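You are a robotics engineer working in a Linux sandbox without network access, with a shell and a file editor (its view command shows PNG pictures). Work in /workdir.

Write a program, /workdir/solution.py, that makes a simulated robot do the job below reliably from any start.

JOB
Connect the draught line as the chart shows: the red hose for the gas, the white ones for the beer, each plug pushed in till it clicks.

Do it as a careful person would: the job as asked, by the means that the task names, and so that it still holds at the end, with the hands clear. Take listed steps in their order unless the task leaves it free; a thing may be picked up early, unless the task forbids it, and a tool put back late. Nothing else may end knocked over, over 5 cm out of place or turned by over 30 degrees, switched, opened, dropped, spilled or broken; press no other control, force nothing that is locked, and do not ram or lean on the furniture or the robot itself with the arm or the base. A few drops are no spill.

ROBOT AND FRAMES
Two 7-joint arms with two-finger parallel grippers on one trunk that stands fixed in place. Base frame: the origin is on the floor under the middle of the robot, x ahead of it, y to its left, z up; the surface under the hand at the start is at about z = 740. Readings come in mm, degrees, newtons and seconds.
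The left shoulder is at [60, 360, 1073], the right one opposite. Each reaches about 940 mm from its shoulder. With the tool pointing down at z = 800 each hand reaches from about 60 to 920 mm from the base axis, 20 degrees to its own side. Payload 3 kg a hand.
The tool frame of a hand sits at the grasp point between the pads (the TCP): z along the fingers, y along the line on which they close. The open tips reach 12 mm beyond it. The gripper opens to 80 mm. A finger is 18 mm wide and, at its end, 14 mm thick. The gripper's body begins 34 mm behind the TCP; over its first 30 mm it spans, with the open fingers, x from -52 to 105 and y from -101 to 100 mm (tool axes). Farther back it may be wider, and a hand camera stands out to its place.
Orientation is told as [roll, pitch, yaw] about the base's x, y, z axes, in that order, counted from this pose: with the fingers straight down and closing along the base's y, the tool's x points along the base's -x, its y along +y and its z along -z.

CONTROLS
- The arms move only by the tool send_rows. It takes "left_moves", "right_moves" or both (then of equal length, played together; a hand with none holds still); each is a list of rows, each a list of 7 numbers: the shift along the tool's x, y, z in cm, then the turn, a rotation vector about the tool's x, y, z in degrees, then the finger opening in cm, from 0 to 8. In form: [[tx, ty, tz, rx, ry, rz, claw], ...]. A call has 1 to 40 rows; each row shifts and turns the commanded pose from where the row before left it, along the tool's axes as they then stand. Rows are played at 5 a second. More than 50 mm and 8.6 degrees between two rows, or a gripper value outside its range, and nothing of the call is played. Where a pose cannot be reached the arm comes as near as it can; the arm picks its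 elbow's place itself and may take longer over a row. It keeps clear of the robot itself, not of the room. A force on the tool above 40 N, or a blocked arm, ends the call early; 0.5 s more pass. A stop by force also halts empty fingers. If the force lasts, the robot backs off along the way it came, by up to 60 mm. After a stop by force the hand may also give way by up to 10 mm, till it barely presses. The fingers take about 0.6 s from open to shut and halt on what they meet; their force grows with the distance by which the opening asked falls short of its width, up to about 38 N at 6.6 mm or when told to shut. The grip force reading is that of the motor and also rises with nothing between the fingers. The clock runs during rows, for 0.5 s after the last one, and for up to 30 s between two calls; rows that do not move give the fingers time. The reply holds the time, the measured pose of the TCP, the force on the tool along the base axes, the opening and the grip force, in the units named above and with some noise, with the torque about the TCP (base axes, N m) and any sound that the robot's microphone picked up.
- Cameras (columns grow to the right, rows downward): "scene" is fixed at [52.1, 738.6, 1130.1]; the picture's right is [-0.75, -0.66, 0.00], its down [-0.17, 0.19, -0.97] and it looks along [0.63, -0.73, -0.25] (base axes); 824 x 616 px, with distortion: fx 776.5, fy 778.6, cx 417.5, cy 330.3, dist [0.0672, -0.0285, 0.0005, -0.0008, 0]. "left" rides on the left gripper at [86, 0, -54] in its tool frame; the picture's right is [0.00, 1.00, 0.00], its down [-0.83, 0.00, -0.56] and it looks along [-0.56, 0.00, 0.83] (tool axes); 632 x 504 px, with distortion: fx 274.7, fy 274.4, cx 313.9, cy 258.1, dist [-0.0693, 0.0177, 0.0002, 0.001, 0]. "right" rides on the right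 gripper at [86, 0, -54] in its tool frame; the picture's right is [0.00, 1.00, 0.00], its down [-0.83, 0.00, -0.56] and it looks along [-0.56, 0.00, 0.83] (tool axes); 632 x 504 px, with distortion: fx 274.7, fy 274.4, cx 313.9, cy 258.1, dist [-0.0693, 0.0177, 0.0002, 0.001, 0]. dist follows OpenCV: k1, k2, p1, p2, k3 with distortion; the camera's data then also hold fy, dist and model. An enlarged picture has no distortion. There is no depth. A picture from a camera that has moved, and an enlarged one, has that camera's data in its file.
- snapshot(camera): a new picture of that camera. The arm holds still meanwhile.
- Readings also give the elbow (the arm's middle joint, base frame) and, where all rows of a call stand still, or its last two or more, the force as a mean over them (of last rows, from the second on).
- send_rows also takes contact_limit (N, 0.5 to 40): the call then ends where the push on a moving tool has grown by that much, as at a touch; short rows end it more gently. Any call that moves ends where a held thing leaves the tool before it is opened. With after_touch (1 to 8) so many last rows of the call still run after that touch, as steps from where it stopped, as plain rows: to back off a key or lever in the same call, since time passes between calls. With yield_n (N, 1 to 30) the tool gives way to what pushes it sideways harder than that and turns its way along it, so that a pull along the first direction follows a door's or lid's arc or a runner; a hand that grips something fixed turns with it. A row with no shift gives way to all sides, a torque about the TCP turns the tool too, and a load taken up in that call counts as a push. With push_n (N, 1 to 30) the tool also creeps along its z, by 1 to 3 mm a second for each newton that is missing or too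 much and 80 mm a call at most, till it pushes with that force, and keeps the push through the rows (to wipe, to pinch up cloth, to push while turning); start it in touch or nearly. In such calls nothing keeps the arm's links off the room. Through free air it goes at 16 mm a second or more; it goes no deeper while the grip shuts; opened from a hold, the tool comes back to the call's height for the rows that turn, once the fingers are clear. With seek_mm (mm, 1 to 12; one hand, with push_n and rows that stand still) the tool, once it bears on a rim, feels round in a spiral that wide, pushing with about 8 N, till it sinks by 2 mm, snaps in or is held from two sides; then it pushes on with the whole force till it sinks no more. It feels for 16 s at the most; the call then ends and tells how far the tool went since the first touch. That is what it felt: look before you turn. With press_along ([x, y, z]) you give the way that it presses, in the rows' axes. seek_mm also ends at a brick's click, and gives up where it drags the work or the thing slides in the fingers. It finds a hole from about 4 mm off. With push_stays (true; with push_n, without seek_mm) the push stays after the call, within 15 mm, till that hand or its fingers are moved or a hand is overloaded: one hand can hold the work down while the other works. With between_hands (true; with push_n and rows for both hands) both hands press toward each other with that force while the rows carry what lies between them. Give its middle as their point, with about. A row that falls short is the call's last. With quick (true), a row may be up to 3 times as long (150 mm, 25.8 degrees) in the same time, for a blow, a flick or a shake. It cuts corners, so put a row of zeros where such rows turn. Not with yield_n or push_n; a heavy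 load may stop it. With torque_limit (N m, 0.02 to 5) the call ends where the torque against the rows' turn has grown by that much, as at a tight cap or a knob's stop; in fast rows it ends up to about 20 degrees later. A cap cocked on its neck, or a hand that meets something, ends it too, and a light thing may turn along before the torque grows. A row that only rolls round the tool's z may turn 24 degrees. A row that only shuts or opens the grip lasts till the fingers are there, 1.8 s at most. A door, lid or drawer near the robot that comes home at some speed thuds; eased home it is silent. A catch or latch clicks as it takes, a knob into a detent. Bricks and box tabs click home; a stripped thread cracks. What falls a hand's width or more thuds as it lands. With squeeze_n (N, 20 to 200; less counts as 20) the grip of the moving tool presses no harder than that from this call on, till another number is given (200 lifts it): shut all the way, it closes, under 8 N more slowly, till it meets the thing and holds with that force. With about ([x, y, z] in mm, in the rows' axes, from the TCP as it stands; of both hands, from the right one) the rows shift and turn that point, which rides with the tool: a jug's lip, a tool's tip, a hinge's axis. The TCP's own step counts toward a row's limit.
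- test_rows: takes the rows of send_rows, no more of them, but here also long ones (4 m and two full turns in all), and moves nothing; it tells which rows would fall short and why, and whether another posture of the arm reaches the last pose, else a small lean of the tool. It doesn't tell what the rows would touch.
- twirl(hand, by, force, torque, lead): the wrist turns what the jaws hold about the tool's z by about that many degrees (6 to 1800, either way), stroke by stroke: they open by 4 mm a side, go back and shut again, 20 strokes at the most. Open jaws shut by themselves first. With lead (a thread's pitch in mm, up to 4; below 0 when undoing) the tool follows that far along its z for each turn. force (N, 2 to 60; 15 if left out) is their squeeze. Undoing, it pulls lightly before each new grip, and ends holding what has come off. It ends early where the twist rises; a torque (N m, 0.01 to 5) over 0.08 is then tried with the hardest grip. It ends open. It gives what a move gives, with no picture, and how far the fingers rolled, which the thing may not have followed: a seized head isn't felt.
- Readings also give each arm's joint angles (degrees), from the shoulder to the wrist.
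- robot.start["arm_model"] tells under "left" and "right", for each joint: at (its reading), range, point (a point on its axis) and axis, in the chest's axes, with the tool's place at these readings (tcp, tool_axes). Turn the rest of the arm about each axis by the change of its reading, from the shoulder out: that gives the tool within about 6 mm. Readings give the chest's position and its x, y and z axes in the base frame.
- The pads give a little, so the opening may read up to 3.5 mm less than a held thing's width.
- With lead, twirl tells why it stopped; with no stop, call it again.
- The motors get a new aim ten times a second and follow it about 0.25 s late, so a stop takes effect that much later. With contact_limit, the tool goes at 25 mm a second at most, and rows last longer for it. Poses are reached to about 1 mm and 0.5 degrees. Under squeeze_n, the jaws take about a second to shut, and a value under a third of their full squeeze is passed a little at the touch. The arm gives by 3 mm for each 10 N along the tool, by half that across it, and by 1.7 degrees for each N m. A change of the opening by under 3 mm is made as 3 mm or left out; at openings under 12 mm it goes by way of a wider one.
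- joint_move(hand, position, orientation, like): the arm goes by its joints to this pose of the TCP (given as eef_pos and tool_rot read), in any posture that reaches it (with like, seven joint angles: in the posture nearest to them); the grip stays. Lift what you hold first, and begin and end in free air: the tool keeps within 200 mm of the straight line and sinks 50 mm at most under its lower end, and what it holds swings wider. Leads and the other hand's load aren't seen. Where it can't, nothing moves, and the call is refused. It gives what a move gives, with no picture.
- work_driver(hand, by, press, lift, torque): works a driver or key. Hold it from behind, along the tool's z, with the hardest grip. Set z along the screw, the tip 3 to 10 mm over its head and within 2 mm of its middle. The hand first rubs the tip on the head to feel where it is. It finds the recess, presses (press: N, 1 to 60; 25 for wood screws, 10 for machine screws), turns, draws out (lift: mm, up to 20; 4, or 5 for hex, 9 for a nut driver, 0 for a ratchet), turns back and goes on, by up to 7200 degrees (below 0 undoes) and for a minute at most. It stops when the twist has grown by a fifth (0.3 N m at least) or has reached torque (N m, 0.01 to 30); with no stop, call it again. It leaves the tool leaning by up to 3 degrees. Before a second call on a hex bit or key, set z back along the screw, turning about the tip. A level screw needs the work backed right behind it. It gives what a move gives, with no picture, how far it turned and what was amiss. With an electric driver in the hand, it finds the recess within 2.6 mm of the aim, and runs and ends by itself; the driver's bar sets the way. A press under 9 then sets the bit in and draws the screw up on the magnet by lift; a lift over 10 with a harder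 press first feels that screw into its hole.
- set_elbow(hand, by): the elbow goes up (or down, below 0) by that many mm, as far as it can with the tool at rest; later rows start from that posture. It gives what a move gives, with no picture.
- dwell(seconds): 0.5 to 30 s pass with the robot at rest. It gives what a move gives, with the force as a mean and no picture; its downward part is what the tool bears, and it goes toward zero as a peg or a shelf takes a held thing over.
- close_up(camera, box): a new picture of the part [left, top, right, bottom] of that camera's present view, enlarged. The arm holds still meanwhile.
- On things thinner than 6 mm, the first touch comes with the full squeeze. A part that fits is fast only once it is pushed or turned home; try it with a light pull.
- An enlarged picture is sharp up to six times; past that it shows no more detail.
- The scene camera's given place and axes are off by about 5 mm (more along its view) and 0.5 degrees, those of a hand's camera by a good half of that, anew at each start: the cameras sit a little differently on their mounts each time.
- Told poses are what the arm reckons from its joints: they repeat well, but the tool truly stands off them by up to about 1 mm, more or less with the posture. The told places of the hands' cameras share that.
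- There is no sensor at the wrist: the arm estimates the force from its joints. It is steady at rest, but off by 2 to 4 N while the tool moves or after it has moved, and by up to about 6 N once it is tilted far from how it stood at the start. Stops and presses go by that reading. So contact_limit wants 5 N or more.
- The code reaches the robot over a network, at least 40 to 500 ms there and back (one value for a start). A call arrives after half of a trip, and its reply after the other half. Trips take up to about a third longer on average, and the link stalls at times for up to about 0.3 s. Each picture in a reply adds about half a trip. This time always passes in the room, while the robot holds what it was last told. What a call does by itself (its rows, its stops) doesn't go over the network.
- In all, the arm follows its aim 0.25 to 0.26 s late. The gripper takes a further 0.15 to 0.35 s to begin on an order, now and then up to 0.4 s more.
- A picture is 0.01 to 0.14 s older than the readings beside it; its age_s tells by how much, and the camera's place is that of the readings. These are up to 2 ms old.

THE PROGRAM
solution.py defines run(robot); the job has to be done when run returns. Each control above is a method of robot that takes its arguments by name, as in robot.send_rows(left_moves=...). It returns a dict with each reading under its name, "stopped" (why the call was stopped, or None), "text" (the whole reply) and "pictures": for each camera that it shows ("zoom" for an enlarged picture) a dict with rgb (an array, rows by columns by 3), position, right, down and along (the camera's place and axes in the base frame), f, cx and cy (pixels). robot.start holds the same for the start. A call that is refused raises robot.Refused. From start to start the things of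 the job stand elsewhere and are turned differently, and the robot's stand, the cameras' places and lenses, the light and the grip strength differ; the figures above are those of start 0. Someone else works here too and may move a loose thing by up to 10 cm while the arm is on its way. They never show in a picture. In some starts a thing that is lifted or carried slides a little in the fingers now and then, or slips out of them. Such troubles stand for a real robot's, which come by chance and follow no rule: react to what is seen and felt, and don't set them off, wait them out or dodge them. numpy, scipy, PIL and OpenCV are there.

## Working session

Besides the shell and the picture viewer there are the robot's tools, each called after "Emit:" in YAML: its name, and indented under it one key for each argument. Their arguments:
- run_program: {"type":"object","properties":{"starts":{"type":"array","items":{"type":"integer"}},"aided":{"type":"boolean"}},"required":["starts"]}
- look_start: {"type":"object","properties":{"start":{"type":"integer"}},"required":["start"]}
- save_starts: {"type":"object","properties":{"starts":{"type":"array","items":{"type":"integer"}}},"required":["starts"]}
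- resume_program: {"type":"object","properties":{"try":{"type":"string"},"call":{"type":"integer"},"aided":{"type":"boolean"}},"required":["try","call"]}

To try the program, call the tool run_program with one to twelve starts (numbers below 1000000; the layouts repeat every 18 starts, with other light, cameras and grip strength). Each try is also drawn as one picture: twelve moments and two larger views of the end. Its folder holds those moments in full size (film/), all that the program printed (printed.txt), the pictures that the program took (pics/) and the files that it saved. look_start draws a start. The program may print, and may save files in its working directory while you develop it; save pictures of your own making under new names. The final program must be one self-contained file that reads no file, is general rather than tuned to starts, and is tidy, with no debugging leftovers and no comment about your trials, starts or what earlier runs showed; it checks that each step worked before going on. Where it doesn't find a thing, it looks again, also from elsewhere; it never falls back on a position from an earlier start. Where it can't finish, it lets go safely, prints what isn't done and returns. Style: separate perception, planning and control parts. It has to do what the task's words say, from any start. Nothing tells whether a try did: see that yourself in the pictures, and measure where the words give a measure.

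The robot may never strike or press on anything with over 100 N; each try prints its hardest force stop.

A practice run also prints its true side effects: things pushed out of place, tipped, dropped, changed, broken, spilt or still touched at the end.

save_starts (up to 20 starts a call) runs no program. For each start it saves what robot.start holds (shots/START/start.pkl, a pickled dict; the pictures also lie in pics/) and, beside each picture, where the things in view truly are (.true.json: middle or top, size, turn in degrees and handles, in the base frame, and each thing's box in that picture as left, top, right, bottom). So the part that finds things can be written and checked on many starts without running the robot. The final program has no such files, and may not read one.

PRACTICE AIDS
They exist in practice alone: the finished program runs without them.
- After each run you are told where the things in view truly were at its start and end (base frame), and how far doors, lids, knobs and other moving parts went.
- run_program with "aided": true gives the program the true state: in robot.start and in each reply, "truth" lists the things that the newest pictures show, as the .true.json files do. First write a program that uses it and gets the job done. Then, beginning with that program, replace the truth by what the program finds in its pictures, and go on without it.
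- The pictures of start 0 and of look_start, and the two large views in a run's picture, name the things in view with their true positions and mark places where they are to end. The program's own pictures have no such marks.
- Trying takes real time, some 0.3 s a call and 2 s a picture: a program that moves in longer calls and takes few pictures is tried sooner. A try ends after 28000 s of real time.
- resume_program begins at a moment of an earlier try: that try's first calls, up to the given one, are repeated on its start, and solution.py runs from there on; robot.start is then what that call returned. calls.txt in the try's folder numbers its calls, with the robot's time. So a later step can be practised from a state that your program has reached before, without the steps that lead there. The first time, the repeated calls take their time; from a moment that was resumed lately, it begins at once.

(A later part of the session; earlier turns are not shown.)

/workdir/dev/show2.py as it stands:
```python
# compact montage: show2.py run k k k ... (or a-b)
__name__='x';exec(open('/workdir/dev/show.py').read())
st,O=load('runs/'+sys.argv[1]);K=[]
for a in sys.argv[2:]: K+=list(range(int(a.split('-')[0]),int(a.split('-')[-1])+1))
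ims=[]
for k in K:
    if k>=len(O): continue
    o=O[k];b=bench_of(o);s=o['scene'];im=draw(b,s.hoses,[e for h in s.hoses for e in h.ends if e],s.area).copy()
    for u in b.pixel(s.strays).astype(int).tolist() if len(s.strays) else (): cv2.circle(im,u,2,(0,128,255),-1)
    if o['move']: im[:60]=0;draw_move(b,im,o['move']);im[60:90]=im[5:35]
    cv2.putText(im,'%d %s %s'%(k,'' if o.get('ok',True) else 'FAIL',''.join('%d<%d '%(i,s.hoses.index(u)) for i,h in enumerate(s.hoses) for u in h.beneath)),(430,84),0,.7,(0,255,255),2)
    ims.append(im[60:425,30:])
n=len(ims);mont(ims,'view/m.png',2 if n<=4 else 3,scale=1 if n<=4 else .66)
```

```bash
cd /workdir; sed -n 245,600p parts/30_planning.py
```

```text
        history.append(nodes)
    return np.array(history)


# --- Moves ---

INSERT, HOIST, PULL, RAKE = "insert", "hoist", "pull", "rake"
LIFT = {INSERT: 60.0, HOIST: 330.0, PULL: 25.0, RAKE: 0.0}
ARCH = 150.0        # a hose that is caught on another one or on an edge is hoisted so much higher
PLUG_OPENING, HOSE_OPENING, RAKE_OPENINGS = 25.0, 20.0, (15.0, 45.0, 80.0)
RUN_UP = 42.0       # straight stretch before the stem reaches the socket
HOME = 16.0         # depth of the stem in the socket when it has clicked
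MOST_TILT = 34.0    # beyond it the camera touches the bench before the fingers do
STEPS = 28


@dataclass
class Grip:
    """How a hand takes on a hose.

    It holds a plug in order to insert it in `port` or to hoist the whole hose to another place,
    holds one link of the chain in order to pull it along, or rakes the hose away from the
    appliances with open fingers.
    """
    kind: str
    side: str
    start: np.ndarray   # x, y and yaw of the TCP
    opening: float
    cost: float
    tilt: float = 0.0
    link: int = None
    back: float = 0.0   # how far the TCP is behind the middle of the plug
    port: str = None
    roll: float = 0.0
    arch: float = 0.0   # how much higher the hand goes half way

    @property
    def on_plug(self):
        return self.link in PLUG_LINKS


@dataclass
class Move:
    hose: Hose
    grip: Grip
    controls: np.ndarray    # of a cubic curve in x, y and yaw
    cost: float
    outcome: np.ndarray     # the chain that it should leave
    line: tuple = ()        # the two ports whose joining it serves


def floor_height(tilt):
    """Height of the TCP at which the finger tips all but touch the bench."""
    return BENCH_Z + 0.9 + FINGER_TIP * np.cos(np.radians(tilt)) + FINGER_HALF_WIDTH * np.sin(np.radians(tilt))


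def floor_poses(starts, tilt):
    places = starts * [1, 1, 0] + np.multiply.outer(floor_height(tilt), Z)
    return places, hand_axes(starts[..., 2], tilt)


def plug_hold(port):
    """Tilt of the hand and the TCP's distance behind the plug's middle; the tall cooler needs more room."""
    return (30.0, 13.0) if port.startswith("COOLER") else (25.0, 6.0)


def path_poses(grips, controls, steps=STEPS):
    """Places, axes and yaws of the TCP along a curve for each grip: it rises at once and rolls on the way."""
    t = np.linspace(0, 1, steps + 1)[1:]
    track = np.stack([(1 - t) ** 3, 3 * t * (1 - t) ** 2, 3 * t * t * (1 - t), t ** 3], axis=1) @ controls
    tilt, roll, lift, arch = np.transpose([(g.tilt, g.roll, LIFT[g.kind], g.arch) for g in grips])[..., None]
    height = floor_height(tilt) + lift + arch * np.sin(np.pi * t)
    return np.dstack([track[..., :2], height]), hand_axes(track[..., 2], tilt, roll * ramp(t, 0.25, 0.7)), track[..., 2]


def path_of(grip, controls, steps):
    return [part[0] for part in path_poses([grip], controls[None], steps)]


def socket_pose(socket, port, roll, depth):
    """Pose of the TCP with the stem of the plug that it holds `depth` deep in the socket."""
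    tilt, back = plug_hold(port)
    above = floor_height(tilt) - BENCH_Z - PLUG_RADIUS
    up = Rotation.from_euler("x", roll, degrees=True).apply(Z)
    return socket + above * up + (depth - PLUG_TIP - back) * X, hand_axes(0.0, tilt, roll)


def hold_pose(scene, grip, plug):
    """Pose of the TCP on a plug. One that is to be inserted is held square, even if it is propped up."""
    yaw = plug.yaw + 180 * round((grip.start[2] - plug.yaw) / 180)
    place, axes = floor_poses(np.r_[(plug.centre - grip.back * heading(plug.yaw))[:2], yaw], grip.tilt)
    if grip.kind != INSERT:
        return place, axes
    pitch = np.clip(plug.pitch * ramp(abs(plug.pitch), 1.5, 3.5), -20, MOST_TILT - grip.tilt)
    flat = np.r_[plug.centre[:2], BENCH_Z + PLUG_RADIUS]
    turn = Rotation.from_rotvec(-pitch * heading(plug.yaw + 90), degrees=True).as_matrix()
    square = flat + turn @ (place - flat) + np.clip(plug.centre[2] - flat[2] - 1, 0, 15) * Z
    square[2] = max(square[2], floor_height(grip.tilt + pitch))
    return (square, turn @ axes) if scene.firm_gap(square, turn @ axes) > 3 else (place, axes)


def roll_for(scene, port):
    """The least roll with which the hand has room at a socket, or None."""
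    return next((roll for roll in (0.0, 15.0, -15.0, 28.0, -28.0)
                 if scene.firm_gap(*socket_pose(scene.sockets[port], port, roll, HOME), face=False) > 3), None)


def routes(scene, move, arm):
    """The poses of a move from the grip on, with the hand more or less upright on the way."""
    grip = move.grip
    lift = LIFT[grip.kind]
    place, axes = floor_poses(grip.start, grip.tilt)
    places, all_axes, yaws = path_of(grip, move.controls, 14)
    places, all_axes, yaws = np.r_[[place + lift * Z], places], np.r_[[axes], all_axes], np.r_[grip.start[2], yaws]
    last = {HOIST: (45 - lift) * Z, RAKE: 6 * X}.get(grip.kind, 0.0)
    easing = np.clip(grip.tilt - arm.safe_tilt(places, yaws), 0, grip.tilt)
    for dips in (easing, 0.0, grip.tilt / 2, grip.tilt) if grip.kind in (INSERT, HOIST) else (0.0,):
        dips = np.outer(dips + np.zeros(len(places)), Y)
        eased = places + 0.6 * dips[:, 1:2] * Z, all_axes @ Rotation.from_rotvec(dips, degrees=True).as_matrix()
        if not dips.any() or scene.firm_gap(*eased).min() > 3:
            yield [(places[0], axes), *zip(*eased), (places[-1], all_axes[-1]), (places[-1] + last, all_axes[-1])]


# --- Choosing the next move ---

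# Costs are counted roughly in extra moves.
BLOCKED = 3.0       # what is done only as a last resort
BARRED = 30.0       # what is never done


def shortfall(gap, wanted, least, price=BLOCKED, slope=0.05):
    """A small cost for less room than is wanted, a large one for less than is needed."""
    return 0.5 * ramp(gap, wanted, least) + (gap < least) * (price + slope * (least - gap))


def edge_cost(inside):
    """Cost of a plug that lies so far from the edge of the bench."""
    return 1.5 * ramp(inside, 50, 10) ** 2 + BLOCKED * ramp(inside, 12, -5) + np.maximum(-inside, 0) / 40


def strain_cost(strain):
    return 0.8 * np.minimum(strain, 1) ** 2 + (strain > 1) * (BLOCKED + 0.5 * strain)


def fencing(scene, line, chains):
    """Cost of the hoses `chains` being fenced in once the two ports of `line` are joined.

    It is the higher the nearer they lie to the appliances, where they are hard to get out.
    """
    first, second = (scene.sockets[port][:2] for port in line)
    half = np.array([0.0, abs(first[1] - second[1]) / 2 + 20])
    half[0] = 40 + np.sqrt(max((HOSE_LENGTH / 2) ** 2 - half[1] ** 2, 1.0))
    within = ramp(np.linalg.norm((chains - (first + second) / 2) / half, axis=-1), 1.1, 0.8)
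    within *= 1 + 2 * ramp(scene.face_x - chains[..., 0], 170, 70)
    return 6.0 * within.mean(axis=-1) + 3.0 * (within[..., 1] + within[..., -2])


class Planner:
    """Searches for the best next move with one hose, whose loose plugs are meant for the ports of `line`."""

    def __init__(self, scene, hose, line, arms, failed, random):
        self.scene, self.hose, self.line = scene, hose, line
        self.arms, self.failed, self.random = arms, failed, random
        self.chain = chain_of(hose)
        self.loose = [link for link, end in zip(PLUG_LINKS, hose.ends) if not (end and end.port)]
        self.seated = [link for link in PLUG_LINKS if link not in self.loose]
        self.plug_nodes = np.isin(np.arange(len(STATIONS)), [link + k for link in self.loose for k in (0, 1)])
        self.ports = [port for port in line if port not in scene.taken and self.leaves_room(port)]
        self.linked = [other for other in hose.beneath if hose in other.beneath and not other.ports]
        balls = {other: hose_balls(other) for other in scene.hoses if other is not hose}
        self.others = np.concatenate([np.c_[scene.strays, np.full(len(scene.strays), HOSE_RADIUS)], *balls.values()])
        self.fixed = np.concatenate([np.zeros((0, 4))] + [balls[other] for other in balls if len(other.ports) == 2])
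        self.movable = {other: plan_view(balls[other]) for other in balls if len(other.ports) < 2}
        hanging = self.others[:, 2] > BENCH_Z + 20
        self.to_lying, self.to_hanging = plan_view(self.others[~hanging]), plan_view(self.others[hanging])
        self.to_fixed, self.to_upper = plan_view(self.fixed), plan_view(*(balls[other] for other in hose.beneath))

    def leaves_room(self, port):
        """Whether the hand has room at a socket, and still has at the others once it is taken."""
        after = replace(self.scene, taken=self.scene.taken + (port,))
        return roll_for(self.scene, port) is not None and all(
            roll_for(after, p) is not None or roll_for(self.scene, p) is None for p in COLOUR_OF if p not in after.taken)

    def covered(self, chains):
        """Whether (0 to 1) what lies on the hose now would still lie on it."""
        return ramp(self.to_upper(BALL_SHARES @ chains).min(axis=-1), 20, 8)

    # Where to take hold

    def room_cost(self, starts, tilt, opening, own, spare=0.0):
        """Cost of setting the open hand down at (x, y, yaw); `own` are balls of the hose itself.

        For a place that is only foreseen, `spare` asks for more room, and nothing is barred yet.
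        """
        places, axes = floor_poses(starts, tilt)
        fingers = (finger_box(opening),)
        price, slope = (BLOCKED, 0.05) if spare else (BARRED, 0.8)
        return (shortfall(self.scene.firm_gap(places, axes), 10 + spare, 3, price)
                + shortfall(gap_to_balls(fingers, places, axes, self.fixed), 8, 1, price)
                + shortfall(gap_to_balls(fingers, places, axes, self.others), 5 + spare, 0, slope=slope)
                + shortfall(gap_to_balls(fingers, places, axes, own), 4 + spare / 2, 0, slope=slope)
                + 0.6 * ramp(gap_to_balls((CAMERA_BOX,), places, axes, self.others), 3, -5)
                + shortfall(self.scene.inside(places), 10, -5))

    def pinned_cost(self, link):
        """Cost of lifting the hose at a link where its other half lies across it."""
        end = self.hose.ends[link > len(LINKS) / 2]
        return (4.5 if self.seated and link in PLUG_LINKS else 2.0) * bool(end and end.pinned and self_gap(self.chain) < 10)

    def reach_cost(self, side, starts, tilt):
        arm = self.arms[side]
        across = ramp(arm.sign * starts[..., 1], 120, 320)
        return strain_cost(arm.strain(*floor_poses(starts, tilt), starts[..., 2])) + across

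    def plug_options(self, chains, link, port, second, spare=0.0):
        """(side, start poses, costs) of taking the plug at `link` of each chain to `port`.

        The hose is to run from socket to socket without a loop: for the first plug it has to bend
        toward the other socket, and the `second` has to turn the way that makes it do so.
        """
        tilt, back = plug_hold(port)
        yaws = link_yaws(from_tip(chains, link))
        bend = yaws[:, -1] - yaws[:, 0]
        wanted_bend = np.copysign(180.0, self.scene.sockets[MATE_OF[port]][1] - self.scene.sockets[port][1])
        poses = plug_poses(chains, link, back)
        axis = poses[:, None] + np.arange(-25, 36, 12)[:, None] * heading(poses[:, 2:])
        cost = (self.room_cost(poses, tilt, PLUG_OPENING, chain_balls(chains, link), spare)
                + ramp(self.to_lying(axis).min(axis=1), 12 + spare / 2, 6)
                + 2 * BLOCKED * (bend * wanted_bend < 0) * (not second))
        at_socket = socket_pose(self.scene.sockets[port], port, 0.0, HOME)
        for side, arm in self.arms.items():
            starts = np.c_[poses[:, :2], arm.within_range(poses[:, 2])]
            looped = second and np.abs(starts[:, 2] - (bend - wanted_bend)) > 180
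            yield side, starts, (cost + BLOCKED * looped + self.reach_cost(side, starts, tilt)
                                 + strain_cost(arm.strain(*at_socket, 0.0)))

    def insert_grips(self):
        for link, port in itertools.product(self.loose, self.ports):
            if self.hose.ends[link > 0]:
                tilt, back = plug_hold(port)
                for side, starts, costs in self.plug_options(self.chain[None], link, port, bool(self.seated)):
                    yield Grip(INSERT, side, starts[0], PLUG_OPENING, costs[0] + self.pinned_cost(link), tilt, link,
                               back, port, roll_for(self.scene, port))

    def grips_at(self, kind, link, pose, opening, cost, tilt=0.0, back=0.0):
        cost += self.pinned_cost(link) + self.room_cost(pose[None], tilt, opening, chain_balls(self.chain, link))[0]
        for side, arm in self.arms.items():
            start = np.r_[pose[:2], arm.within_range(pose[2])]
            yield Grip(kind, side, start, opening, cost + self.reach_cost(side, start, tilt), tilt, link, back)

    def plug_grips(self, kind, cost=0.0):
        for link in self.loose:
            for flip, tilt, back in ((0, 0.0, 0.0), (180, 0.0, 0.0), (0, 25.0, 6.0)) if self.hose.ends[link > 0] else ():
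                pose = plug_poses(self.chain, link, back) + [0, 0, flip]
                yield from self.grips_at(kind, link, pose, PLUG_OPENING, cost + tilt / 200, tilt, back)

    def stretch_grips(self):
        """Grips on straight stretches that lie on the bench; the pads would flick a bend straight."""
        yaws = link_yaws(self.chain)
        for link, flip in itertools.product(range(1, len(LINKS) - 1), (0, 180)):
            bend = np.abs(np.diff(yaws[link - 1:link + 2])).sum()
            if bend < 38 and all(abs(STATIONS[link] - STATIONS[max(seat, 1)]) > DROOP for seat in self.seated):
                pose = np.r_[self.chain[link:link + 2].mean(axis=0), yaws[link] + flip]
                yield from self.grips_at(PULL, link, pose, HOSE_OPENING, 0.3 + 1.5 * ramp(bend, 22, 38))

    def rake_grips(self):
        """Places for the fingers just behind a stretch that is too near the appliances to grip."""
        near = self.chain[self.chain[:, 0] > self.scene.face_x - 135]
        starts = np.reshape([[x + gap, y, 0.0] for x, y in near for gap in (17, 22, 27)], (-1, 3))
        for tilt, opening in itertools.product((0.0, 14.0, 28.0), RAKE_OPENINGS) if len(near) else ():
            room = 0.3 + tilt / 100 + self.room_cost(starts, tilt, opening, chain_balls(self.chain))
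            for side in self.arms:
                for start, cost in zip(starts, room + self.reach_cost(side, starts, tilt)):
                    yield Grip(RAKE, side, start, opening, cost, tilt)

    # What the hose does

    def simulate(self, grips, places, yaws, springiness):
        """Play moves of one kind on the model: the path, then the push into the socket or the letting go.

        Returns the chain after each step, how fully its nodes lie on the bench then, and by how much
        the hose is too short for each move.
        """
        kind, ending = grips[0].kind, np.arange(1, 6)[:, None] / 5
        starts = np.array([grip.start for grip in grips])
        places = np.concatenate([places, places[:, -1:] + ending * X * (RUN_UP + HOME) * (kind == INSERT)], axis=1)
        places, yaws = np.swapaxes(places, 0, 1)[:, :, None], np.pad(yaws, ((0, 0), (0, len(ending))), "edge").T[..., None]
        pinned = np.zeros((len(places), len(grips), len(STATIONS)), bool)
        targets = np.tile(self.chain, pinned.shape[:2] + (1, 1))
        walls = np.maximum([self.scene.face_x - 4, self.scene.area[2] - 3], targets)
        lying = np.ones(pinned.shape)
        offsets = self.chain - starts[:, None, :2]
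        engaged = np.s_[:] if kind == INSERT else np.s_[:-len(ending)]
        if kind == RAKE:
            half = np.array([[grip.opening / 2 + FINGER_THICKNESS] for grip in grips])
            raked = (offsets[..., 0] < 0) & (np.abs(offsets[..., 1]) < half)
            walls[engaged, ..., 0] = np.where(raked, places[..., 0] - FINGER_HALF_WIDTH - 5, walls[..., 0])[engaged]
        else:
            links = np.array([[grip.link] for grip in grips])
            pinned[engaged] = np.abs(np.arange(len(STATIONS)) - links - 0.5) < 1
            ahead = (offsets * heading(starts[:, 2:])[..., :2]).sum(axis=2)
            targets = np.where(pinned[..., None], (places + ahead[..., None] * heading(yaws))[..., :2], targets)
            from_hand = np.maximum(STATIONS[links] - STATIONS, STATIONS - STATIONS[links + 1])
            lying[engaged] = ramp(from_hand / LIFT[kind] ** 0.3, 40, 60)
        for link in self.seated:
            pinned[..., link:link + 2] = True
            lying *= ramp(np.abs(STATIONS - STATIONS[max(link, 1)]), 150, 300)
        history = slide(self.chain, (lying + 0.01) * FRICTION, pinned, targets, walls, STIFFNESS * springiness)
        return history, lying, (np.linalg.norm(history - targets, axis=3) * pinned)[4:].max(axis=(0, 2))

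    def peril(self, chains):
        """Cost of the hose's lying near an edge or near the things at the side."""
        left, inside = self.scene.area[2], self.scene.inside(chains)
        return (edge_cost(inside[..., self.plug_nodes].min(axis=-1)) + np.maximum(-inside, 0).sum(axis=-1) / 150
                + 0.7 * ramp(chains[..., self.plug_nodes, 1].max(axis=-1), left - 40, left - 5)
                + 0.3 * ramp(chains[..., 1].max(axis=-1), left - 20, left - 3))

    def shove_cost(self, history, lying):
        """Cost of running into other hoses; a loose one is shoved along, maybe toward an edge."""
        steps, firmness = np.diff(history, axis=0), np.where(self.plug_nodes, 1.0, 0.6)
        touching = (self.to_lying(history[1:]) < 12) & (lying > 0.3)
        hooking = (self.to_fixed(history[1:]) < 14) * lying * self.plug_nodes
        per_mm = touching * np.where(self.plug_nodes, 0.006, 0.0003) + 0.025 * hooking
        cost = (np.linalg.norm(steps, axis=3) * per_mm).sum(axis=(0, 2))
        for other, distance in self.movable.items():
            gaps = distance(history)
            meets = (gaps[1:] < np.minimum(gaps[:-1], 12)) & (lying > 0.3) & (self.plug_nodes | (gaps[0].min() > 8))
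            ways = np.take_along_axis(steps, meets.argmax(axis=0)[None, ..., None], axis=0)[0]
            ways /= np.linalg.norm(ways, axis=2, keepdims=True) + 1e-6
            pushes = (steps * ways).sum(axis=3) * np.logical_or.accumulate(meets) * lying * firmness
            shoves = ways * pushes.cumsum(axis=0).max(axis=0)[..., None]
            shove = shoves[np.arange(len(shoves)), np.linalg.norm(shoves, axis=2).argmax(axis=1)]
            ends = np.array([end.centre[:2] for end in other.ends if end])
            before, after = (edge_cost(self.scene.inside(ends + by).min(axis=-1) - 20) for by in (0, shove[:, None]))
            cost += np.linalg.norm(shove, axis=1) / 120 + np.maximum(after - before, 0)
        return cost

    def dragged(self, grips, places, yaws, springiness):
        """The chains that moves along the bench leave, and the cost of what the hose does on the way."""
        history, lying, too_short = self.simulate(grips, places, yaws, springiness)
        history = np.r_[np.broadcast_to(self.chain, history[:1].shape), history]
        peril, bends = self.peril(history), np.abs(np.diff(link_yaws(history[::4])))
        cost = (peril.max(axis=0) - peril[0] + self.shove_cost(history, lying) + 2 * BLOCKED * ramp(too_short, 2, 6)
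                + BLOCKED * ramp(bends.max(axis=(0, 2)), 55, 100) ** 2
                + 2.0 * self.covered(self.chain) * ramp(self.to_upper(places).min(axis=1), 25, 8))
        cost += BLOCKED * len(self.linked)
        if grips[0].kind == PULL:       # a hose that is wound round the fingers would be lifted with them
            at_hand = np.abs(np.arange(len(LINKS) - 1) + 0.5 - [[grip.link] for grip in grips]) < 2
            cost += 1.5 * ramp((bends[STEPS // 4] * at_hand).sum(axis=1), 80, 140)
        return history[-1], cost

    def hoisted(self, grips, goals, springiness):
        """The chains that hoisting leaves, and the cost of their landing on something."""
        turn = np.diff(link_yaws(self.chain)).sum()
        turns = np.sign([-turn if grip.link else turn for grip in grips]) * (157 - 28 * np.log(springiness))
        yaws = goals[:, 2] + [plug_poses(self.chain, grip.link)[2] - grip.start[2] for grip in grips]
```

```bash
cd /workdir; cat parts/40_control.py
```

```text
# ---------------------------------------------------------------------------------------------
# Control
# ---------------------------------------------------------------------------------------------

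CAMERA_MOUNT = np.array([86.0, 0.0, -54.0, 0.0, 0.0, 0.0])
HOVER_Z = BENCH_Z + 250
PUSH = 28.0


class Hand:
    """One arm with its gripper and camera. Rows count from the pose last told, which is kept here."""

    def __init__(self, robot, side):
        self.robot, self.side = robot, side
        self.arm = Arm(robot.start, side)
        self.mount = CAMERA_MOUNT
        self.clicked = False
        self.note(robot.start)
        self.aim, self.opening = (self.position, self.axes), 80.0
        self.lens = robot.start["pictures"][side]
        self.lens_axes = {key: self.axes.T @ self.lens[key] for key in ("right", "down", "along")}
        self.parked = False

    def note(self, reply):
        self.position = np.array(reply[self.side + "_eef_pos"], float)
        self.axes = Rotation.from_euler("xyz", reply[self.side + "_tool_rot"], degrees=True).as_matrix() @ FINGERS_DOWN
        self.width = reply[self.side + "_grip_width"]
        self.report = reply["text"]
        self.clicked |= bool(re.search(r"^heard.*(snap|click)", self.report, re.MULTILINE))

    def rows_through(self, poses, step, turn):
        place, axes = self.aim
        rows = []
        for goal, goal_axes in poses:
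            whole = Rotation.from_matrix(axes.T @ goal_axes).as_rotvec(degrees=True)
            count = int(max(1, np.ceil(np.linalg.norm(goal - place) / step), np.ceil(np.linalg.norm(whole) / turn)))
            for _ in range(count):
                rows.append([*(axes.T @ (goal - place) / count / 10), *(whole / count), self.opening / 10])
                axes = axes @ Rotation.from_rotvec(whole / count, degrees=True).as_matrix()
            place = goal
        return np.array(rows).tolist()

    def send(self, rows, **options):
        """Play rows; returns whether they ran to their end."""
        self.parked = False
        for first in range(0, len(rows), 40):
            reply = self.robot.send_rows(**{self.side + "_moves": rows[first:first + 40]}, **options)
            self.note(reply)
            place, axes = self.aim
            for row in rows[first:first + 40]:
                place = place + 10 * axes @ row[:3]
                axes = axes @ Rotation.from_rotvec(row[3:6], degrees=True).as_matrix()
            short = np.linalg.norm(place - self.position) > 4 or np.trace(axes.T @ self.axes) < 2.995
            self.aim = (self.position, self.axes) if reply["stopped"] or short or "push_n" in options else (place, axes)
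            if reply["stopped"] or short and "push_n" not in options:
                return False
        return True

    def move(self, *poses, step=40.0, turn=8.0, **options):
        return self.send(self.rows_through(poses, step, turn), **options)

    def shift(self, offset, **options):
        return self.move((self.aim[0] + offset, self.aim[1]), **options)

    def in_reach(self, *poses):
        rows = self.rows_through(poses, 1000.0, 90.0)
        return "fall short" not in self.robot.test_rows(**{self.side + "_moves": rows})["text"]

    def grip(self, opening):
        self.opening = opening
        self.send([[0, 0, 0, 0, 0, 0, opening / 10]] * 2)

    def press(self, rows, force, **options):
        """Play rows while pressing toward the appliances, and hold still for a second after them."""
        self.send(rows + [[0, 0, 0, 0, 0, 0, self.opening / 10]] * 5, push_n=force,
                  press_along=(self.axes.T @ X).tolist(), **options)

    def seek(self):
        """Feel round for a socket ahead and push in; returns whether it was found."""
        self.press([], PUSH, seek_mm=6)
        told = re.search(r"since the first touch: \[(.*?)\]", self.report)
        went = np.array(told[1].split(","), float) if told else np.zeros(3)
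        return (went[0] > 3.5 or "bears again" in self.report) and abs(went @ self.axes[:, 1]) < 3.5

    def settle(self):
        """With no load on the hand, it stands where it was last told to."""
        self.aim = self.position, self.axes

    def rise(self):
        if self.position[2] < HOVER_Z - 5:
            self.shift((HOVER_Z - self.aim[0][2]) * Z)

    def swing(self, place, axes, yaw):
        """Move by the joints, into the posture that suits that yaw; returns whether the hand arrived."""
        self.parked = False
        posture, _ = self.arm.posture(place, axes, yaw)
        angles = Rotation.from_matrix(axes @ FINGERS_DOWN).as_euler("xyz", degrees=True)
        try:
            self.note(self.robot.joint_move(hand=self.side, position=place.tolist(), orientation=angles.tolist(),
                                            like=posture.tolist()))
        except self.robot.Refused:
            return False
        arrived = np.linalg.norm(self.position - place) < 5
        self.aim = (place, axes) if arrived else (self.position, self.axes)
        return arrived

    def jump(self, *goal):
        """Go to a (place, axes, yaw) high above the bench, if need be by way of an easy pose."""
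        easy = np.array([500.0, -100.0 * self.arm.sign, BENCH_Z + 380]), FINGERS_DOWN, 0.0
        if not (self.swing(*goal) or self.swing(*easy) and self.swing(*goal)):
            raise Trouble(f"the {self.side} hand cannot get there")

    def park(self):
        if not self.parked:
            self.rise()
            self.jump(np.array([350.0, -480.0 * self.arm.sign, BENCH_Z + 380]), FINGERS_DOWN, 0.0)
            self.parked = True

    def place_camera(self, eye, yaw, tilt, roll=0.0):
        axes = hand_axes(yaw, tilt, roll)
        self.jump(eye - axes @ self.mount[:3], axes, yaw)

    def look(self, points=None):
        """A picture; with `points`, an enlarged one of the part that holds them."""
        if points is None:
            reply = self.robot.snapshot(camera=self.side)
        else:
            lens = dict(self.lens, **{key: self.axes @ axis for key, axis in self.lens_axes.items()})
            uv = View(lens, self.position, self.axes, self.mount).project(points)
            size = np.array(self.lens["rgb"].shape[1::-1])
            low = np.clip(uv.min(axis=0), 0, size - 60)
            high = np.clip(uv.max(axis=0), low + 60, size)
            reply = self.robot.close_up(camera=self.side, box=np.r_[low, high].astype(int).tolist())
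        return View(next(iter(reply["pictures"].values())), self.position, self.axes, self.mount)

    def look_round(self, point, reach):
        return self.look(point + np.c_[grid((-reach, reach), (-reach, reach)), np.zeros(4)])


def hover(hand, grip, height):
    """Bring the upright, open hand over the place of a grip."""
    hand.jump(np.r_[grip.start[:2], HOVER_Z], hand_axes(grip.start[2]), grip.start[2])
    hand.opening = grip.opening
    if not hand.shift((BENCH_Z + height - HOVER_Z) * Z):
        raise Trouble("the place is out of reach")


def look_from_beside(hand, scene, point, yaw):
    """Views of a point from one side of the hand's place: one, or none if there is no room."""
    above, axes = hand.aim
    beside = max((above + side * axes[:, 1] for side in (-100, 100)),
                 key=lambda place: min(scene.firm_gap(place, axes), 20) - hand.arm.strain(place, axes, yaw))
    views = [hand.look_round(point, 35)] if scene.firm_gap(beside, axes) > 5 and hand.move((beside, axes)) else []
    hand.move((above, axes))
    return views


def aim_at_plug(hand, scene, move):
    """Look at the plug from several places; returns the pose in which to grip it and the plug as seen."""
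    grip, colour = move.grip, move.hose.colour
    seen = move.hose.ends[grip.link > 0]
    hover(hand, grip, 140)
    views = [hand.look_round(seen.centre, 40)]
    plug, contrast = fit_plug(views, colour, seen, 8)
    if contrast < 0.7 or abs(plug.yaw - seen.yaw) > 15:
        raise Trouble("the plug is not where it was")
    if grip.kind == INSERT:
        views += look_from_beside(hand, scene, plug.centre, grip.start[2])
    place, axes = hold_pose(scene, grip, plug)
    if not hand.move((place + 55 * Z, axes), step=20):
        raise Trouble("the plug is out of reach")
    views.append(hand.look_round(plug.centre, 30))
    plug, contrast = fit_plug(views, colour, plug, 2)
    if contrast < 0.55:
        raise Trouble("the plug has moved")
    return hold_pose(scene, grip, plug), plug


def aim_at_stretch(hand, move):
    """Look along the stretch of hose from close by; returns the pose in which to grip it."""
    grip = move.grip
    hover(hand, grip, 80)
    spot = move.hose.points[np.linalg.norm(move.hose.points[:, :2] - grip.start[:2], axis=1).argmin()]
    spot = np.r_[grip.start[:2], spot[2]]
    shift, contrast = find_stretch(hand.look_round(spot, 35), move.hose.colour, spot, grip.start[2])
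    if contrast < 0.6:
        raise Trouble("the hose is not where it was")
    place, axes = floor_poses(grip.start, 0.0)
    return place + shift * heading(grip.start[2] + 90), axes


def aim_at_rake(hand, move):
    """See from close by that the hose still lies as it did; returns the pose in which to begin raking."""
    grip, points = move.grip, move.hose.points
    hover(hand, grip, 140)
    k = np.linalg.norm(points[1:-1, :2] - grip.start[:2], axis=1).argmin() + 1
    view = hand.look_round(points[k], 35)
    shift, contrast = find_stretch(view, move.hose.colour, points[k], yaw_of(points[k + 1] - points[k - 1]))
    if contrast < 0.5 or abs(shift) > 4:
        raise Trouble("the hose is not where it was")
    place, axes = floor_poses(grip.start, grip.tilt)
    if not hand.move((np.r_[place[:2], hand.aim[0][2]], axes)):
        raise Trouble("the place is out of reach")
    return place, axes


def aim(hand, scene, move):
    """The pose in which the move begins, and the plug there, if any."""
    grip = move.grip
    if grip.on_plug:
        return aim_at_plug(hand, scene, move)
    return (aim_at_stretch(hand, move) if grip.kind == PULL else aim_at_rake(hand, move)), None


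def lower(hand, place, axes):
    """Lower the open fingers to the bench."""
    hand.move((np.r_[place[:2], place[2] + 50], axes), step=20)
    if not hand.move((place, axes), step=10, contact_limit=9) and hand.position[2] > place[2] + 1.5:
        raise Trouble("the fingers met something")


def check_hold(hand, grip):
    wanted = 2 * (PLUG_RADIUS if grip.on_plug else HOSE_RADIUS)
    if not wanted - 3.5 < hand.width < wanted + 2.5:
        raise Trouble(f"the fingers are {hand.width:.0f} mm apart, not {wanted:.0f}")


def take_hold(hand, grip):
    """Shut the fingers. If they shut on nothing, the hose may be propped up: try further up."""
    hand.grip(0.0)
    for _ in range(2):
        if hand.width < 2:
            hand.grip(grip.opening)
            hand.shift(14 * Z, step=14)
            hand.grip(0.0)
    check_hold(hand, grip)


def pick_route(hand, scene, move, first):
    """A route for the move that the arm can play, at best one that leaves the wrist unwound."""
    grip, ending, proof = move.grip, [], []
    if grip.kind == INSERT:
        place, axes = socket_pose(scene.sockets[grip.port], grip.port, grip.roll, HOME + 4)
        ending, proof = [(place, axes)], [(place - 60 * X, axes), (place - 60 * X + 40 * Z, FINGERS_DOWN)]
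    for extra in (ending + proof, ending):
        for route in routes(scene, move, hand.arm):
            if hand.in_reach(first, *route, *extra):
                return route
    raise Trouble("the move is out of reach")


def carry(hand, route, grip):
    """Take the hose along the route, feeling for snags unless it hangs free."""
    feeling = {"contact_limit": 14}
    if not (hand.move(route[0], step=18, **feeling)
            and hand.move(*route[1:], step=15, turn=6, **({} if grip.kind == HOIST else feeling))):
        raise Trouble("the hose has caught on something or slipped")


def push_home(hand, pose):
    """Push on a plug whose stem is in a socket till it clicks; `pose` gives the hand's pose for a depth."""
    def depth():
        return hand.position[0] - pose(0)[0][0]

    def push():
        hand.shift((HOME + 9 - depth()) * X, step=1.2, contact_limit=34)

    place, axes = pose(0)
    up = np.cross(X, axes[:, 1])
    offset = (hand.position - place) @ up
    if abs(offset) < 2.5:
        push()
    for beyond in (0, 2, 5):        # aslant in the fingers: it straightens as the hand comes in line with the socket
        if not hand.clicked and depth() < HOME - 2:
            hand.press(hand.rows_through([(pose(depth())[0] - np.copysign(beyond, offset) * up, axes)], 0.8, 1.0), PUSH)
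    if not hand.clicked and depth() > HOME - 4:
        push()
    if not hand.clicked and depth() > HOME - 2:     # slid back in the fingers: take it anew
        hand.grip(PLUG_OPENING)
        hand.settle()
        hand.move(pose(HOME - 7), step=3, turn=3)
        hand.grip(0.0)
        push()


def plug_in(hand, socket, grip, tip):
    """Push the plug in hand into the socket till it clicks; `tip` is the end of its stem in the tool frame."""
    def pose(depth):
        axes = hand_axes(0.0, grip.tilt, grip.roll)
        return socket + depth * X - axes @ tip, axes

    hand.clicked = False
    hand.move(pose(-20), step=15, contact_limit=20)
    hand.move(pose(-3), step=10, contact_limit=8)
    check_hold(hand, grip)
    if hand.seek() and not hand.clicked:
        push_home(hand, pose)
    if not hand.clicked:
        hand.shift(-10 * X, step=3)
        hand.shift((pose(-20)[0][0] - hand.aim[0][0]) * X, step=10, contact_limit=20)
        hand.settle()
        raise Trouble("the plug does not click")
    hand.shift(4 * X, step=1.0, contact_limit=15)       # all the way home
    hand.grip(PLUG_OPENING)
    hand.shift(-50 * hand.axes[:, 2], step=15)


def carry_back(hand, route):
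    """Take what is still in hand back along the route."""
    if hand.width > 2:
        nearest = np.argmin([np.linalg.norm(place - hand.position) + 50 * np.linalg.norm(axes - hand.axes)
                             for place, axes in route])
        hand.move(*route[nearest::-1], step=18, turn=7, contact_limit=20)


def withdraw(hand):
    """Rise from the bench; returns False, back down again, if a hose has hooked on a finger."""
    start = hand.aim[0][2]
    for height in (BENCH_Z + 85, HOVER_Z):
        if hand.aim[0][2] < height and not hand.shift((height - hand.aim[0][2]) * Z, step=20, contact_limit=12):
            hand.shift(min(start + 5 - hand.aim[0][2], 0.0) * Z, step=20)
            return False
        hand.opening = 80.0
    return True


def let_go(hand, grip):
    """Put down what the hand still holds, and rise."""
    if hand.opening == 0:
        if hand.width > 2:
            hand.shift(min(floor_height(grip.tilt) + 4 - hand.aim[0][2], 0.0) * Z, step=10, contact_limit=8)
        hand.grip(grip.opening)
    for opening in (50.0, 80.0, 30.0):
        if withdraw(hand):
            return
        hand.grip(opening)
```

```bash
cd /workdir; export OMP_NUM_THREADS=1; grep -E "^(MOVE|SCENE|PRINT)" runs/027_start64/log.txt | cut -c1-260; python3 dev/show2.py 027_start64 0-11
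```

```text
SCENE () [('r', [], 438, 101, True, []), ('w', [], 433, 8, True, [3, 3, 3]), ('w', [], 440, 103, True, []), ('w', [], 440, 8, True, [1])] strays 0
MOVE hoist red left None link 21 [673.7 159.6 -99.5] cost 10.44 0.00 [678.3  90.8 -40.3]
SCENE () [('r', [], 440, 28, True, []), ('w', [], 433, 31, True, [3, 3, 3]), ('w', [], 436, 65, True, [0, 0, 0, 0]), ('w', [], 440, 30, True, [1])] strays 0
MOVE insert red left CO2 OUT link 0 [719.6 226.8   0. ] cost 9.24 0.00 [711.9 346.3   0. ]
SCENE ('CO2 OUT',) [('r', ['CO2 OUT'], 447, 115, True, []), ('w', [], 433, 46, True, [3, 3, 3]), ('w', [], 436, 109, True, [0, 0]), ('w', [], 440, 35, True, [1])] strays 0
MOVE insert red left KEG GAS link 21 [667.1 143.3 -56. ] cost 2.59 0.00 [711.9 249.1   0. ]
SCENE ('CO2 OUT', 'KEG GAS') [('r', ['CO2 OUT', 'KEG GAS'], 448, 120, True, []), ('w', [], 436, 109, True, [0, 0]), ('w', [], 433, 45, True, [3, 3, 3]), ('w', [], 440, 34, True, [2])] strays 0
MOVE pull white right None link 2 [661.2 -61.7 131.4] cost 13.97 0.30 [601.8 -22.9  71.9]
SCENE ('CO2 OUT', 'KEG GAS') [('r', ['CO2 OUT', 'KEG GAS'], 448, 122, True, []), ('w', [], 436, 93, True, [0, 0]), ('w', [], 436, 2, True, [3, 3, 3]), ('w', [], 436, 2, True, [2])] strays 0
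MOVE hoist white right None link 21 [709.8 -96.3  45. ] cost 14.94 1.04 [639.7  59.4 -55.9]
SCENE ('CO2 OUT', 'KEG GAS') [('r', ['CO2 OUT', 'KEG GAS'], 445, 120, True, []), ('w', [], 442, 55, True, []), ('w', [], 436, 42, True, [0, 0, 1, 1, 1, 1])] strays 0
MOVE pull white left None link 16 [580.9 158.7 -68.8] cost 14.86 4.76 [535.6   7.3 -69.5]
PRINT Trying anew: the fingers met something
SCENE ('CO2 OUT', 'KEG GAS') [('r', ['CO2 OUT', 'KEG GAS'], 444, 121, True, []), ('w', [], 436, 44, True, [0, 0, 2, 2, 2, 2]), ('w', [], 442, 36, True, [])] strays 0
MOVE pull white right None link 16 [581.8 159.4 111.9] cost 16.84 6.04 [556.2  25.3 124. ]
SCENE ('CO2 OUT', 'KEG GAS') [('r', ['CO2 OUT', 'KEG GAS'], 448, 118, True, []), ('w', [], 443, 60, True, []), ('w', [], 440, 27, True, [0, 0, 1])] strays 0
MOVE pull white left None link 15 [546.4  44.2 -43.3] cost 11.58 0.30 [552.1 -73.7 -48.9]
SCENE ('CO2 OUT', 'KEG GAS') [('r', ['CO2 OUT', 'KEG GAS'], 444, 118, True, []), ('w', [], 436, 95, True, [0, 0]), ('w', [], 437, 71, True, [])] strays 0
MOVE pull white right None link 17 [ 581.5 -106.2  130.2] cost 12.71 0.30 [535.8 -61.7 106.5]
SCENE ('CO2 OUT', 'KEG GAS') [('r', ['CO2 OUT', 'KEG GAS'], 448, 119, True, []), ('w', [], 436, 109, True, [0, 0]), ('w', [], 438, 25, True, [])] strays 0
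MOVE pull white left None link 7 [572.   18.5 -72.3] cost 13.13 0.30 [581.4  24.3 -13.6]
SCENE ('CO2 OUT', 'KEG GAS') [('r', ['CO2 OUT', 'KEG GAS'], 444, 118, True, []), ('w', [], 436, 109, True, [0, 0]), ('w', [], 437, 25, True, [])] strays 0
MOVE insert white right COOLER OUT link 21 [716.3 -49.5 -26.5] cost 9.73 0.00 [704.9  24.    0. ]
SCENE ('CO2 OUT', 'KEG GAS', 'COOLER OUT') [('r', ['CO2 OUT', 'KEG GAS'], 444, 122, True, []), ('w', ['COOLER OUT'], 434, 90, True, [])] strays 284
MOVE insert white right TAP IN link 21 [ 600.6 -147.7  -77. ] cost 0.75 0.47 [ 711.9 -218.4    0. ]
SCENE ('CO2 OUT', 'KEG GAS', 'COOLER OUT', 'TAP IN') [('r', ['CO2 OUT', 'KEG GAS'], 444, 121, True, []), ('w', ['COOLER OUT', 'TAP IN'], 436, 67, True, []), ('w', [], 440, 99, True, [0, 0])] strays 0
MOVE insert white left COOLER IN link 21 [ 593.4  124.6 -107. ] cost 10.11 0.00 [704.9  87.7   0. ]
SCENE ('CO2 OUT', 'KEG GAS', 'COOLER OUT', 'TAP IN', 'COOLER IN') [('r', ['CO2 OUT', 'KEG GAS'], 443, 122, True, []), ('w', ['COOLER OUT', 'TAP IN'], 433, 68, True, []), ('w', ['COOLER IN'], 439, 65, True, [])] strays 0
MOVE pull white left None link 21 [ 523.1  -59.6 -101.5] cost 0.47 0.00 [ 633.8 -108.2 -131.3]
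SCENE ('CO2 OUT', 'KEG GAS', 'COOLER OUT', 'TAP IN', 'COOLER IN') [('r', ['CO2 OUT', 'KEG GAS'], 443, 120, True, []), ('w', ['COOLER OUT', 'TAP IN'], 433, 67, True, [2]), ('w', ['COOLER IN'], 439, 109, True, [])] strays 0
MOVE insert white right FILTER OUT link 21 [ 641.8 -116.9  -64. ] cost 1.80 1.02 [ 711.9 -122.5    0. ]
SCENE ('CO2 OUT', 'KEG GAS', 'COOLER OUT', 'TAP IN', 'COOLER IN', 'FILTER OUT') [('r', ['CO2 OUT', 'KEG GAS'], 443, 122, True, []), ('w', ['COOLER OUT', 'TAP IN'], 433, 30, True, [2]), ('w', ['COOLER IN', 'FILTER OUT'], 439, 30, True, [])] strays 0
SCENE ('CO2 OUT', 'KEG GAS', 'COOLER OUT', 'TAP IN', 'COOLER IN', 'FILTER OUT') [('r', ['CO2 OUT', 'KEG GAS'], 441, 118, True, []), ('w', ['COOLER OUT', 'TAP IN'], 436, 30, True, [2]), ('w', ['COOLER IN', 'FILTER OUT'], 439, 30, True, [])] strays 0
SCENE ('CO2 OUT', 'KEG GAS', 'COOLER OUT', 'TAP IN', 'COOLER IN', 'FILTER OUT') [('r', ['CO2 OUT', 'KEG GAS'], 446, 125, True, []), ('w', ['COOLER OUT', 'TAP IN'], 433, 30, True, [2]), ('w', ['COOLER IN', 'FILTER OUT'], 439, 30, True, []), ('w', [], 3, 5, Fals
MOVE insert white left KEG BEER link 0 [ 481.9 -175.9    0. ] cost 15.01 4.54 [711.9 201.3   0. ]
PRINT Trying anew: the plug is not where it was
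SCENE ('CO2 OUT', 'KEG GAS', 'COOLER OUT', 'TAP IN', 'COOLER IN', 'FILTER OUT') [('r', ['CO2 OUT', 'KEG GAS'], 444, 119, True, []), ('w', ['COOLER OUT', 'TAP IN'], 433, 31, True, [2]), ('w', ['COOLER IN', 'FILTER OUT'], 435, 31, True, [])] strays 0
SCENE ('CO2 OUT', 'KEG GAS', 'COOLER OUT', 'TAP IN', 'COOLER IN', 'FILTER OUT') [('r', ['CO2 OUT', 'KEG GAS'], 441, 115, True, []), ('w', ['COOLER OUT', 'TAP IN'], 436, 31, True, [2]), ('w', ['COOLER IN', 'FILTER OUT'], 439, 31, True, [])] strays 0
SCENE ('CO2 OUT', 'KEG GAS', 'COOLER OUT', 'TAP IN', 'COOLER IN', 'FILTER OUT') [('r', ['CO2 OUT', 'KEG GAS'], 446, 126, True, []), ('w', ['COOLER OUT', 'TAP IN'], 433, 30, True, [2]), ('w', ['COOLER IN', 'FILTER OUT'], 436, 30, True, []), ('w', [], 3, 1, Fals
MOVE insert white left KEG BEER link 0 [ 481.9 -174.9    0. ] cost 16.62 5.44 [711.9 201.3   0. ]
PRINT Trying anew: the plug is not where it was
SCENE ('CO2 OUT', 'KEG GAS', 'COOLER OUT', 'TAP IN', 'COOLER IN', 'FILTER OUT') [('r', ['CO2 OUT', 'KEG GAS'], 443, 119, True, []), ('w', ['COOLER OUT', 'TAP IN'], 433, 30, True, [2]), ('w', ['COOLER IN', 'FILTER OUT'], 435, 30, True, [])] strays 0
SCENE ('CO2 OUT', 'KEG GAS', 'COOLER OUT', 'TAP IN', 'COOLER IN', 'FILTER OUT') [('r', ['CO2 OUT', 'KEG GAS'], 441, 116, True, []), ('w', ['COOLER OUT', 'TAP IN'], 436, 31, True, [2]), ('w', ['COOLER IN', 'FILTER OUT'], 439, 31, True, [])] strays 0
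SCENE ('CO2 OUT', 'KEG GAS', 'COOLER OUT', 'TAP IN', 'COOLER IN', 'FILTER OUT') [('r', ['CO2 OUT', 'KEG GAS'], 446, 126, True, []), ('w', ['COOLER OUT', 'TAP IN'], 433, 30, True, [2]), ('w', ['COOLER IN', 'FILTER OUT'], 435, 30, True, []), ('w', [], 3, 2, Fals
MOVE hoist white right None link 0 [ 488.9 -175.9  180. ] cost 17.51 5.52 [563.1  68.2 110.8]
PRINT Trying anew: the plug is not where it was
SCENE ('CO2 OUT', 'KEG GAS', 'COOLER OUT', 'TAP IN', 'COOLER IN', 'FILTER OUT') [('r', ['CO2 OUT', 'KEG GAS'], 443, 121, True, []), ('w', ['COOLER OUT', 'TAP IN'], 433, 30, True, [2]), ('w', ['COOLER IN', 'FILTER OUT'], 439, 30, True, [])] strays 0
SCENE ('CO2 OUT', 'KEG GAS', 'COOLER OUT', 'TAP IN', 'COOLER IN', 'FILTER OUT') [('r', ['CO2 OUT', 'KEG GAS'], 440, 114, True, []), ('w', ['COOLER OUT', 'TAP IN'], 436, 31, True, [2]), ('w', ['COOLER IN', 'FILTER OUT'], 438, 31, True, []), ('w', [], 4, 0, Fals
MOVE pull white left None link 0 [455.2 -44.8 -90. ] cost 19.92 5.60 [541.6 180.9 -78.2]
PRINT Trying anew: the plug is not where it was
SCENE ('CO2 OUT', 'KEG GAS', 'COOLER OUT', 'TAP IN', 'COOLER IN', 'FILTER OUT') [('r', ['CO2 OUT', 'KEG GAS'], 443, 121, True, []), ('w', ['COOLER OUT', 'TAP IN'], 433, 30, True, [2]), ('w', ['COOLER IN', 'FILTER OUT'], 439, 30, True, [])] strays 0
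SCENE ('CO2 OUT', 'KEG GAS', 'COOLER OUT', 'TAP IN', 'COOLER IN', 'FILTER OUT') [('r', ['CO2 OUT', 'KEG GAS'], 441, 119, True, []), ('w', ['COOLER OUT', 'TAP IN'], 436, 31, True, [2]), ('w', ['COOLER IN', 'FILTER OUT'], 439, 31, True, [])] strays 0
SCENE ('CO2 OUT', 'KEG GAS', 'COOLER OUT', 'TAP IN', 'COOLER IN', 'FILTER OUT') [('r', ['CO2 OUT', 'KEG GAS'], 446, 126, True, []), ('w', ['COOLER OUT', 'TAP IN'], 433, 30, True, [2]), ('w', ['COOLER IN', 'FILTER OUT'], 436, 30, True, []), ('w', [], 3, 2, Fals
MOVE insert white left KEG BEER link 0 [ 482.  -174.1   -8. ] cost 23.14 10.13 [711.9 201.3   0. ]
PRINT Trying anew: the plug is not where it was
SCENE ('CO2 OUT', 'KEG GAS', 'COOLER OUT', 'TAP IN', 'COOLER IN', 'FILTER OUT') [('r', ['CO2 OUT', 'KEG GAS'], 443, 121, True, []), ('w', ['COOLER OUT', 'TAP IN'], 433, 30, True, [2]), ('w', ['COOLER IN', 'FILTER OUT'], 439, 30, True, [])] strays 0
SCENE ('CO2 OUT', 'KEG GAS', 'COOLER OUT', 'TAP IN', 'COOLER IN', 'FILTER OUT') [('r', ['CO2 OUT', 'KEG GAS'], 440, 115, True, []), ('w', ['COOLER OUT', 'TAP IN'], 435, 30, True, [2]), ('w', ['COOLER IN', 'FILTER OUT'], 439, 30, True, [])] strays 0
SCENE ('CO2 OUT', 'KEG GAS', 'COOLER OUT', 'TAP IN', 'COOLER IN', 'FILTER OUT') [('r', ['CO2 OUT', 'KEG GAS'], 446, 126, True, []), ('w', ['COOLER OUT', 'TAP IN'], 433, 30, True, [2]), ('w', ['COOLER IN', 'FILTER OUT'], 436, 30, True, []), ('w', [], 3, 0, Fals
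MOVE hoist white left None link 0 [ 487.9 -174.9 -184. ] cost 27.17 10.64 [ 675.   174.6 -205.9]
PRINT Trying anew: the plug is not where it was
PRINT Not done: KEG BEER to FILTER IN
```

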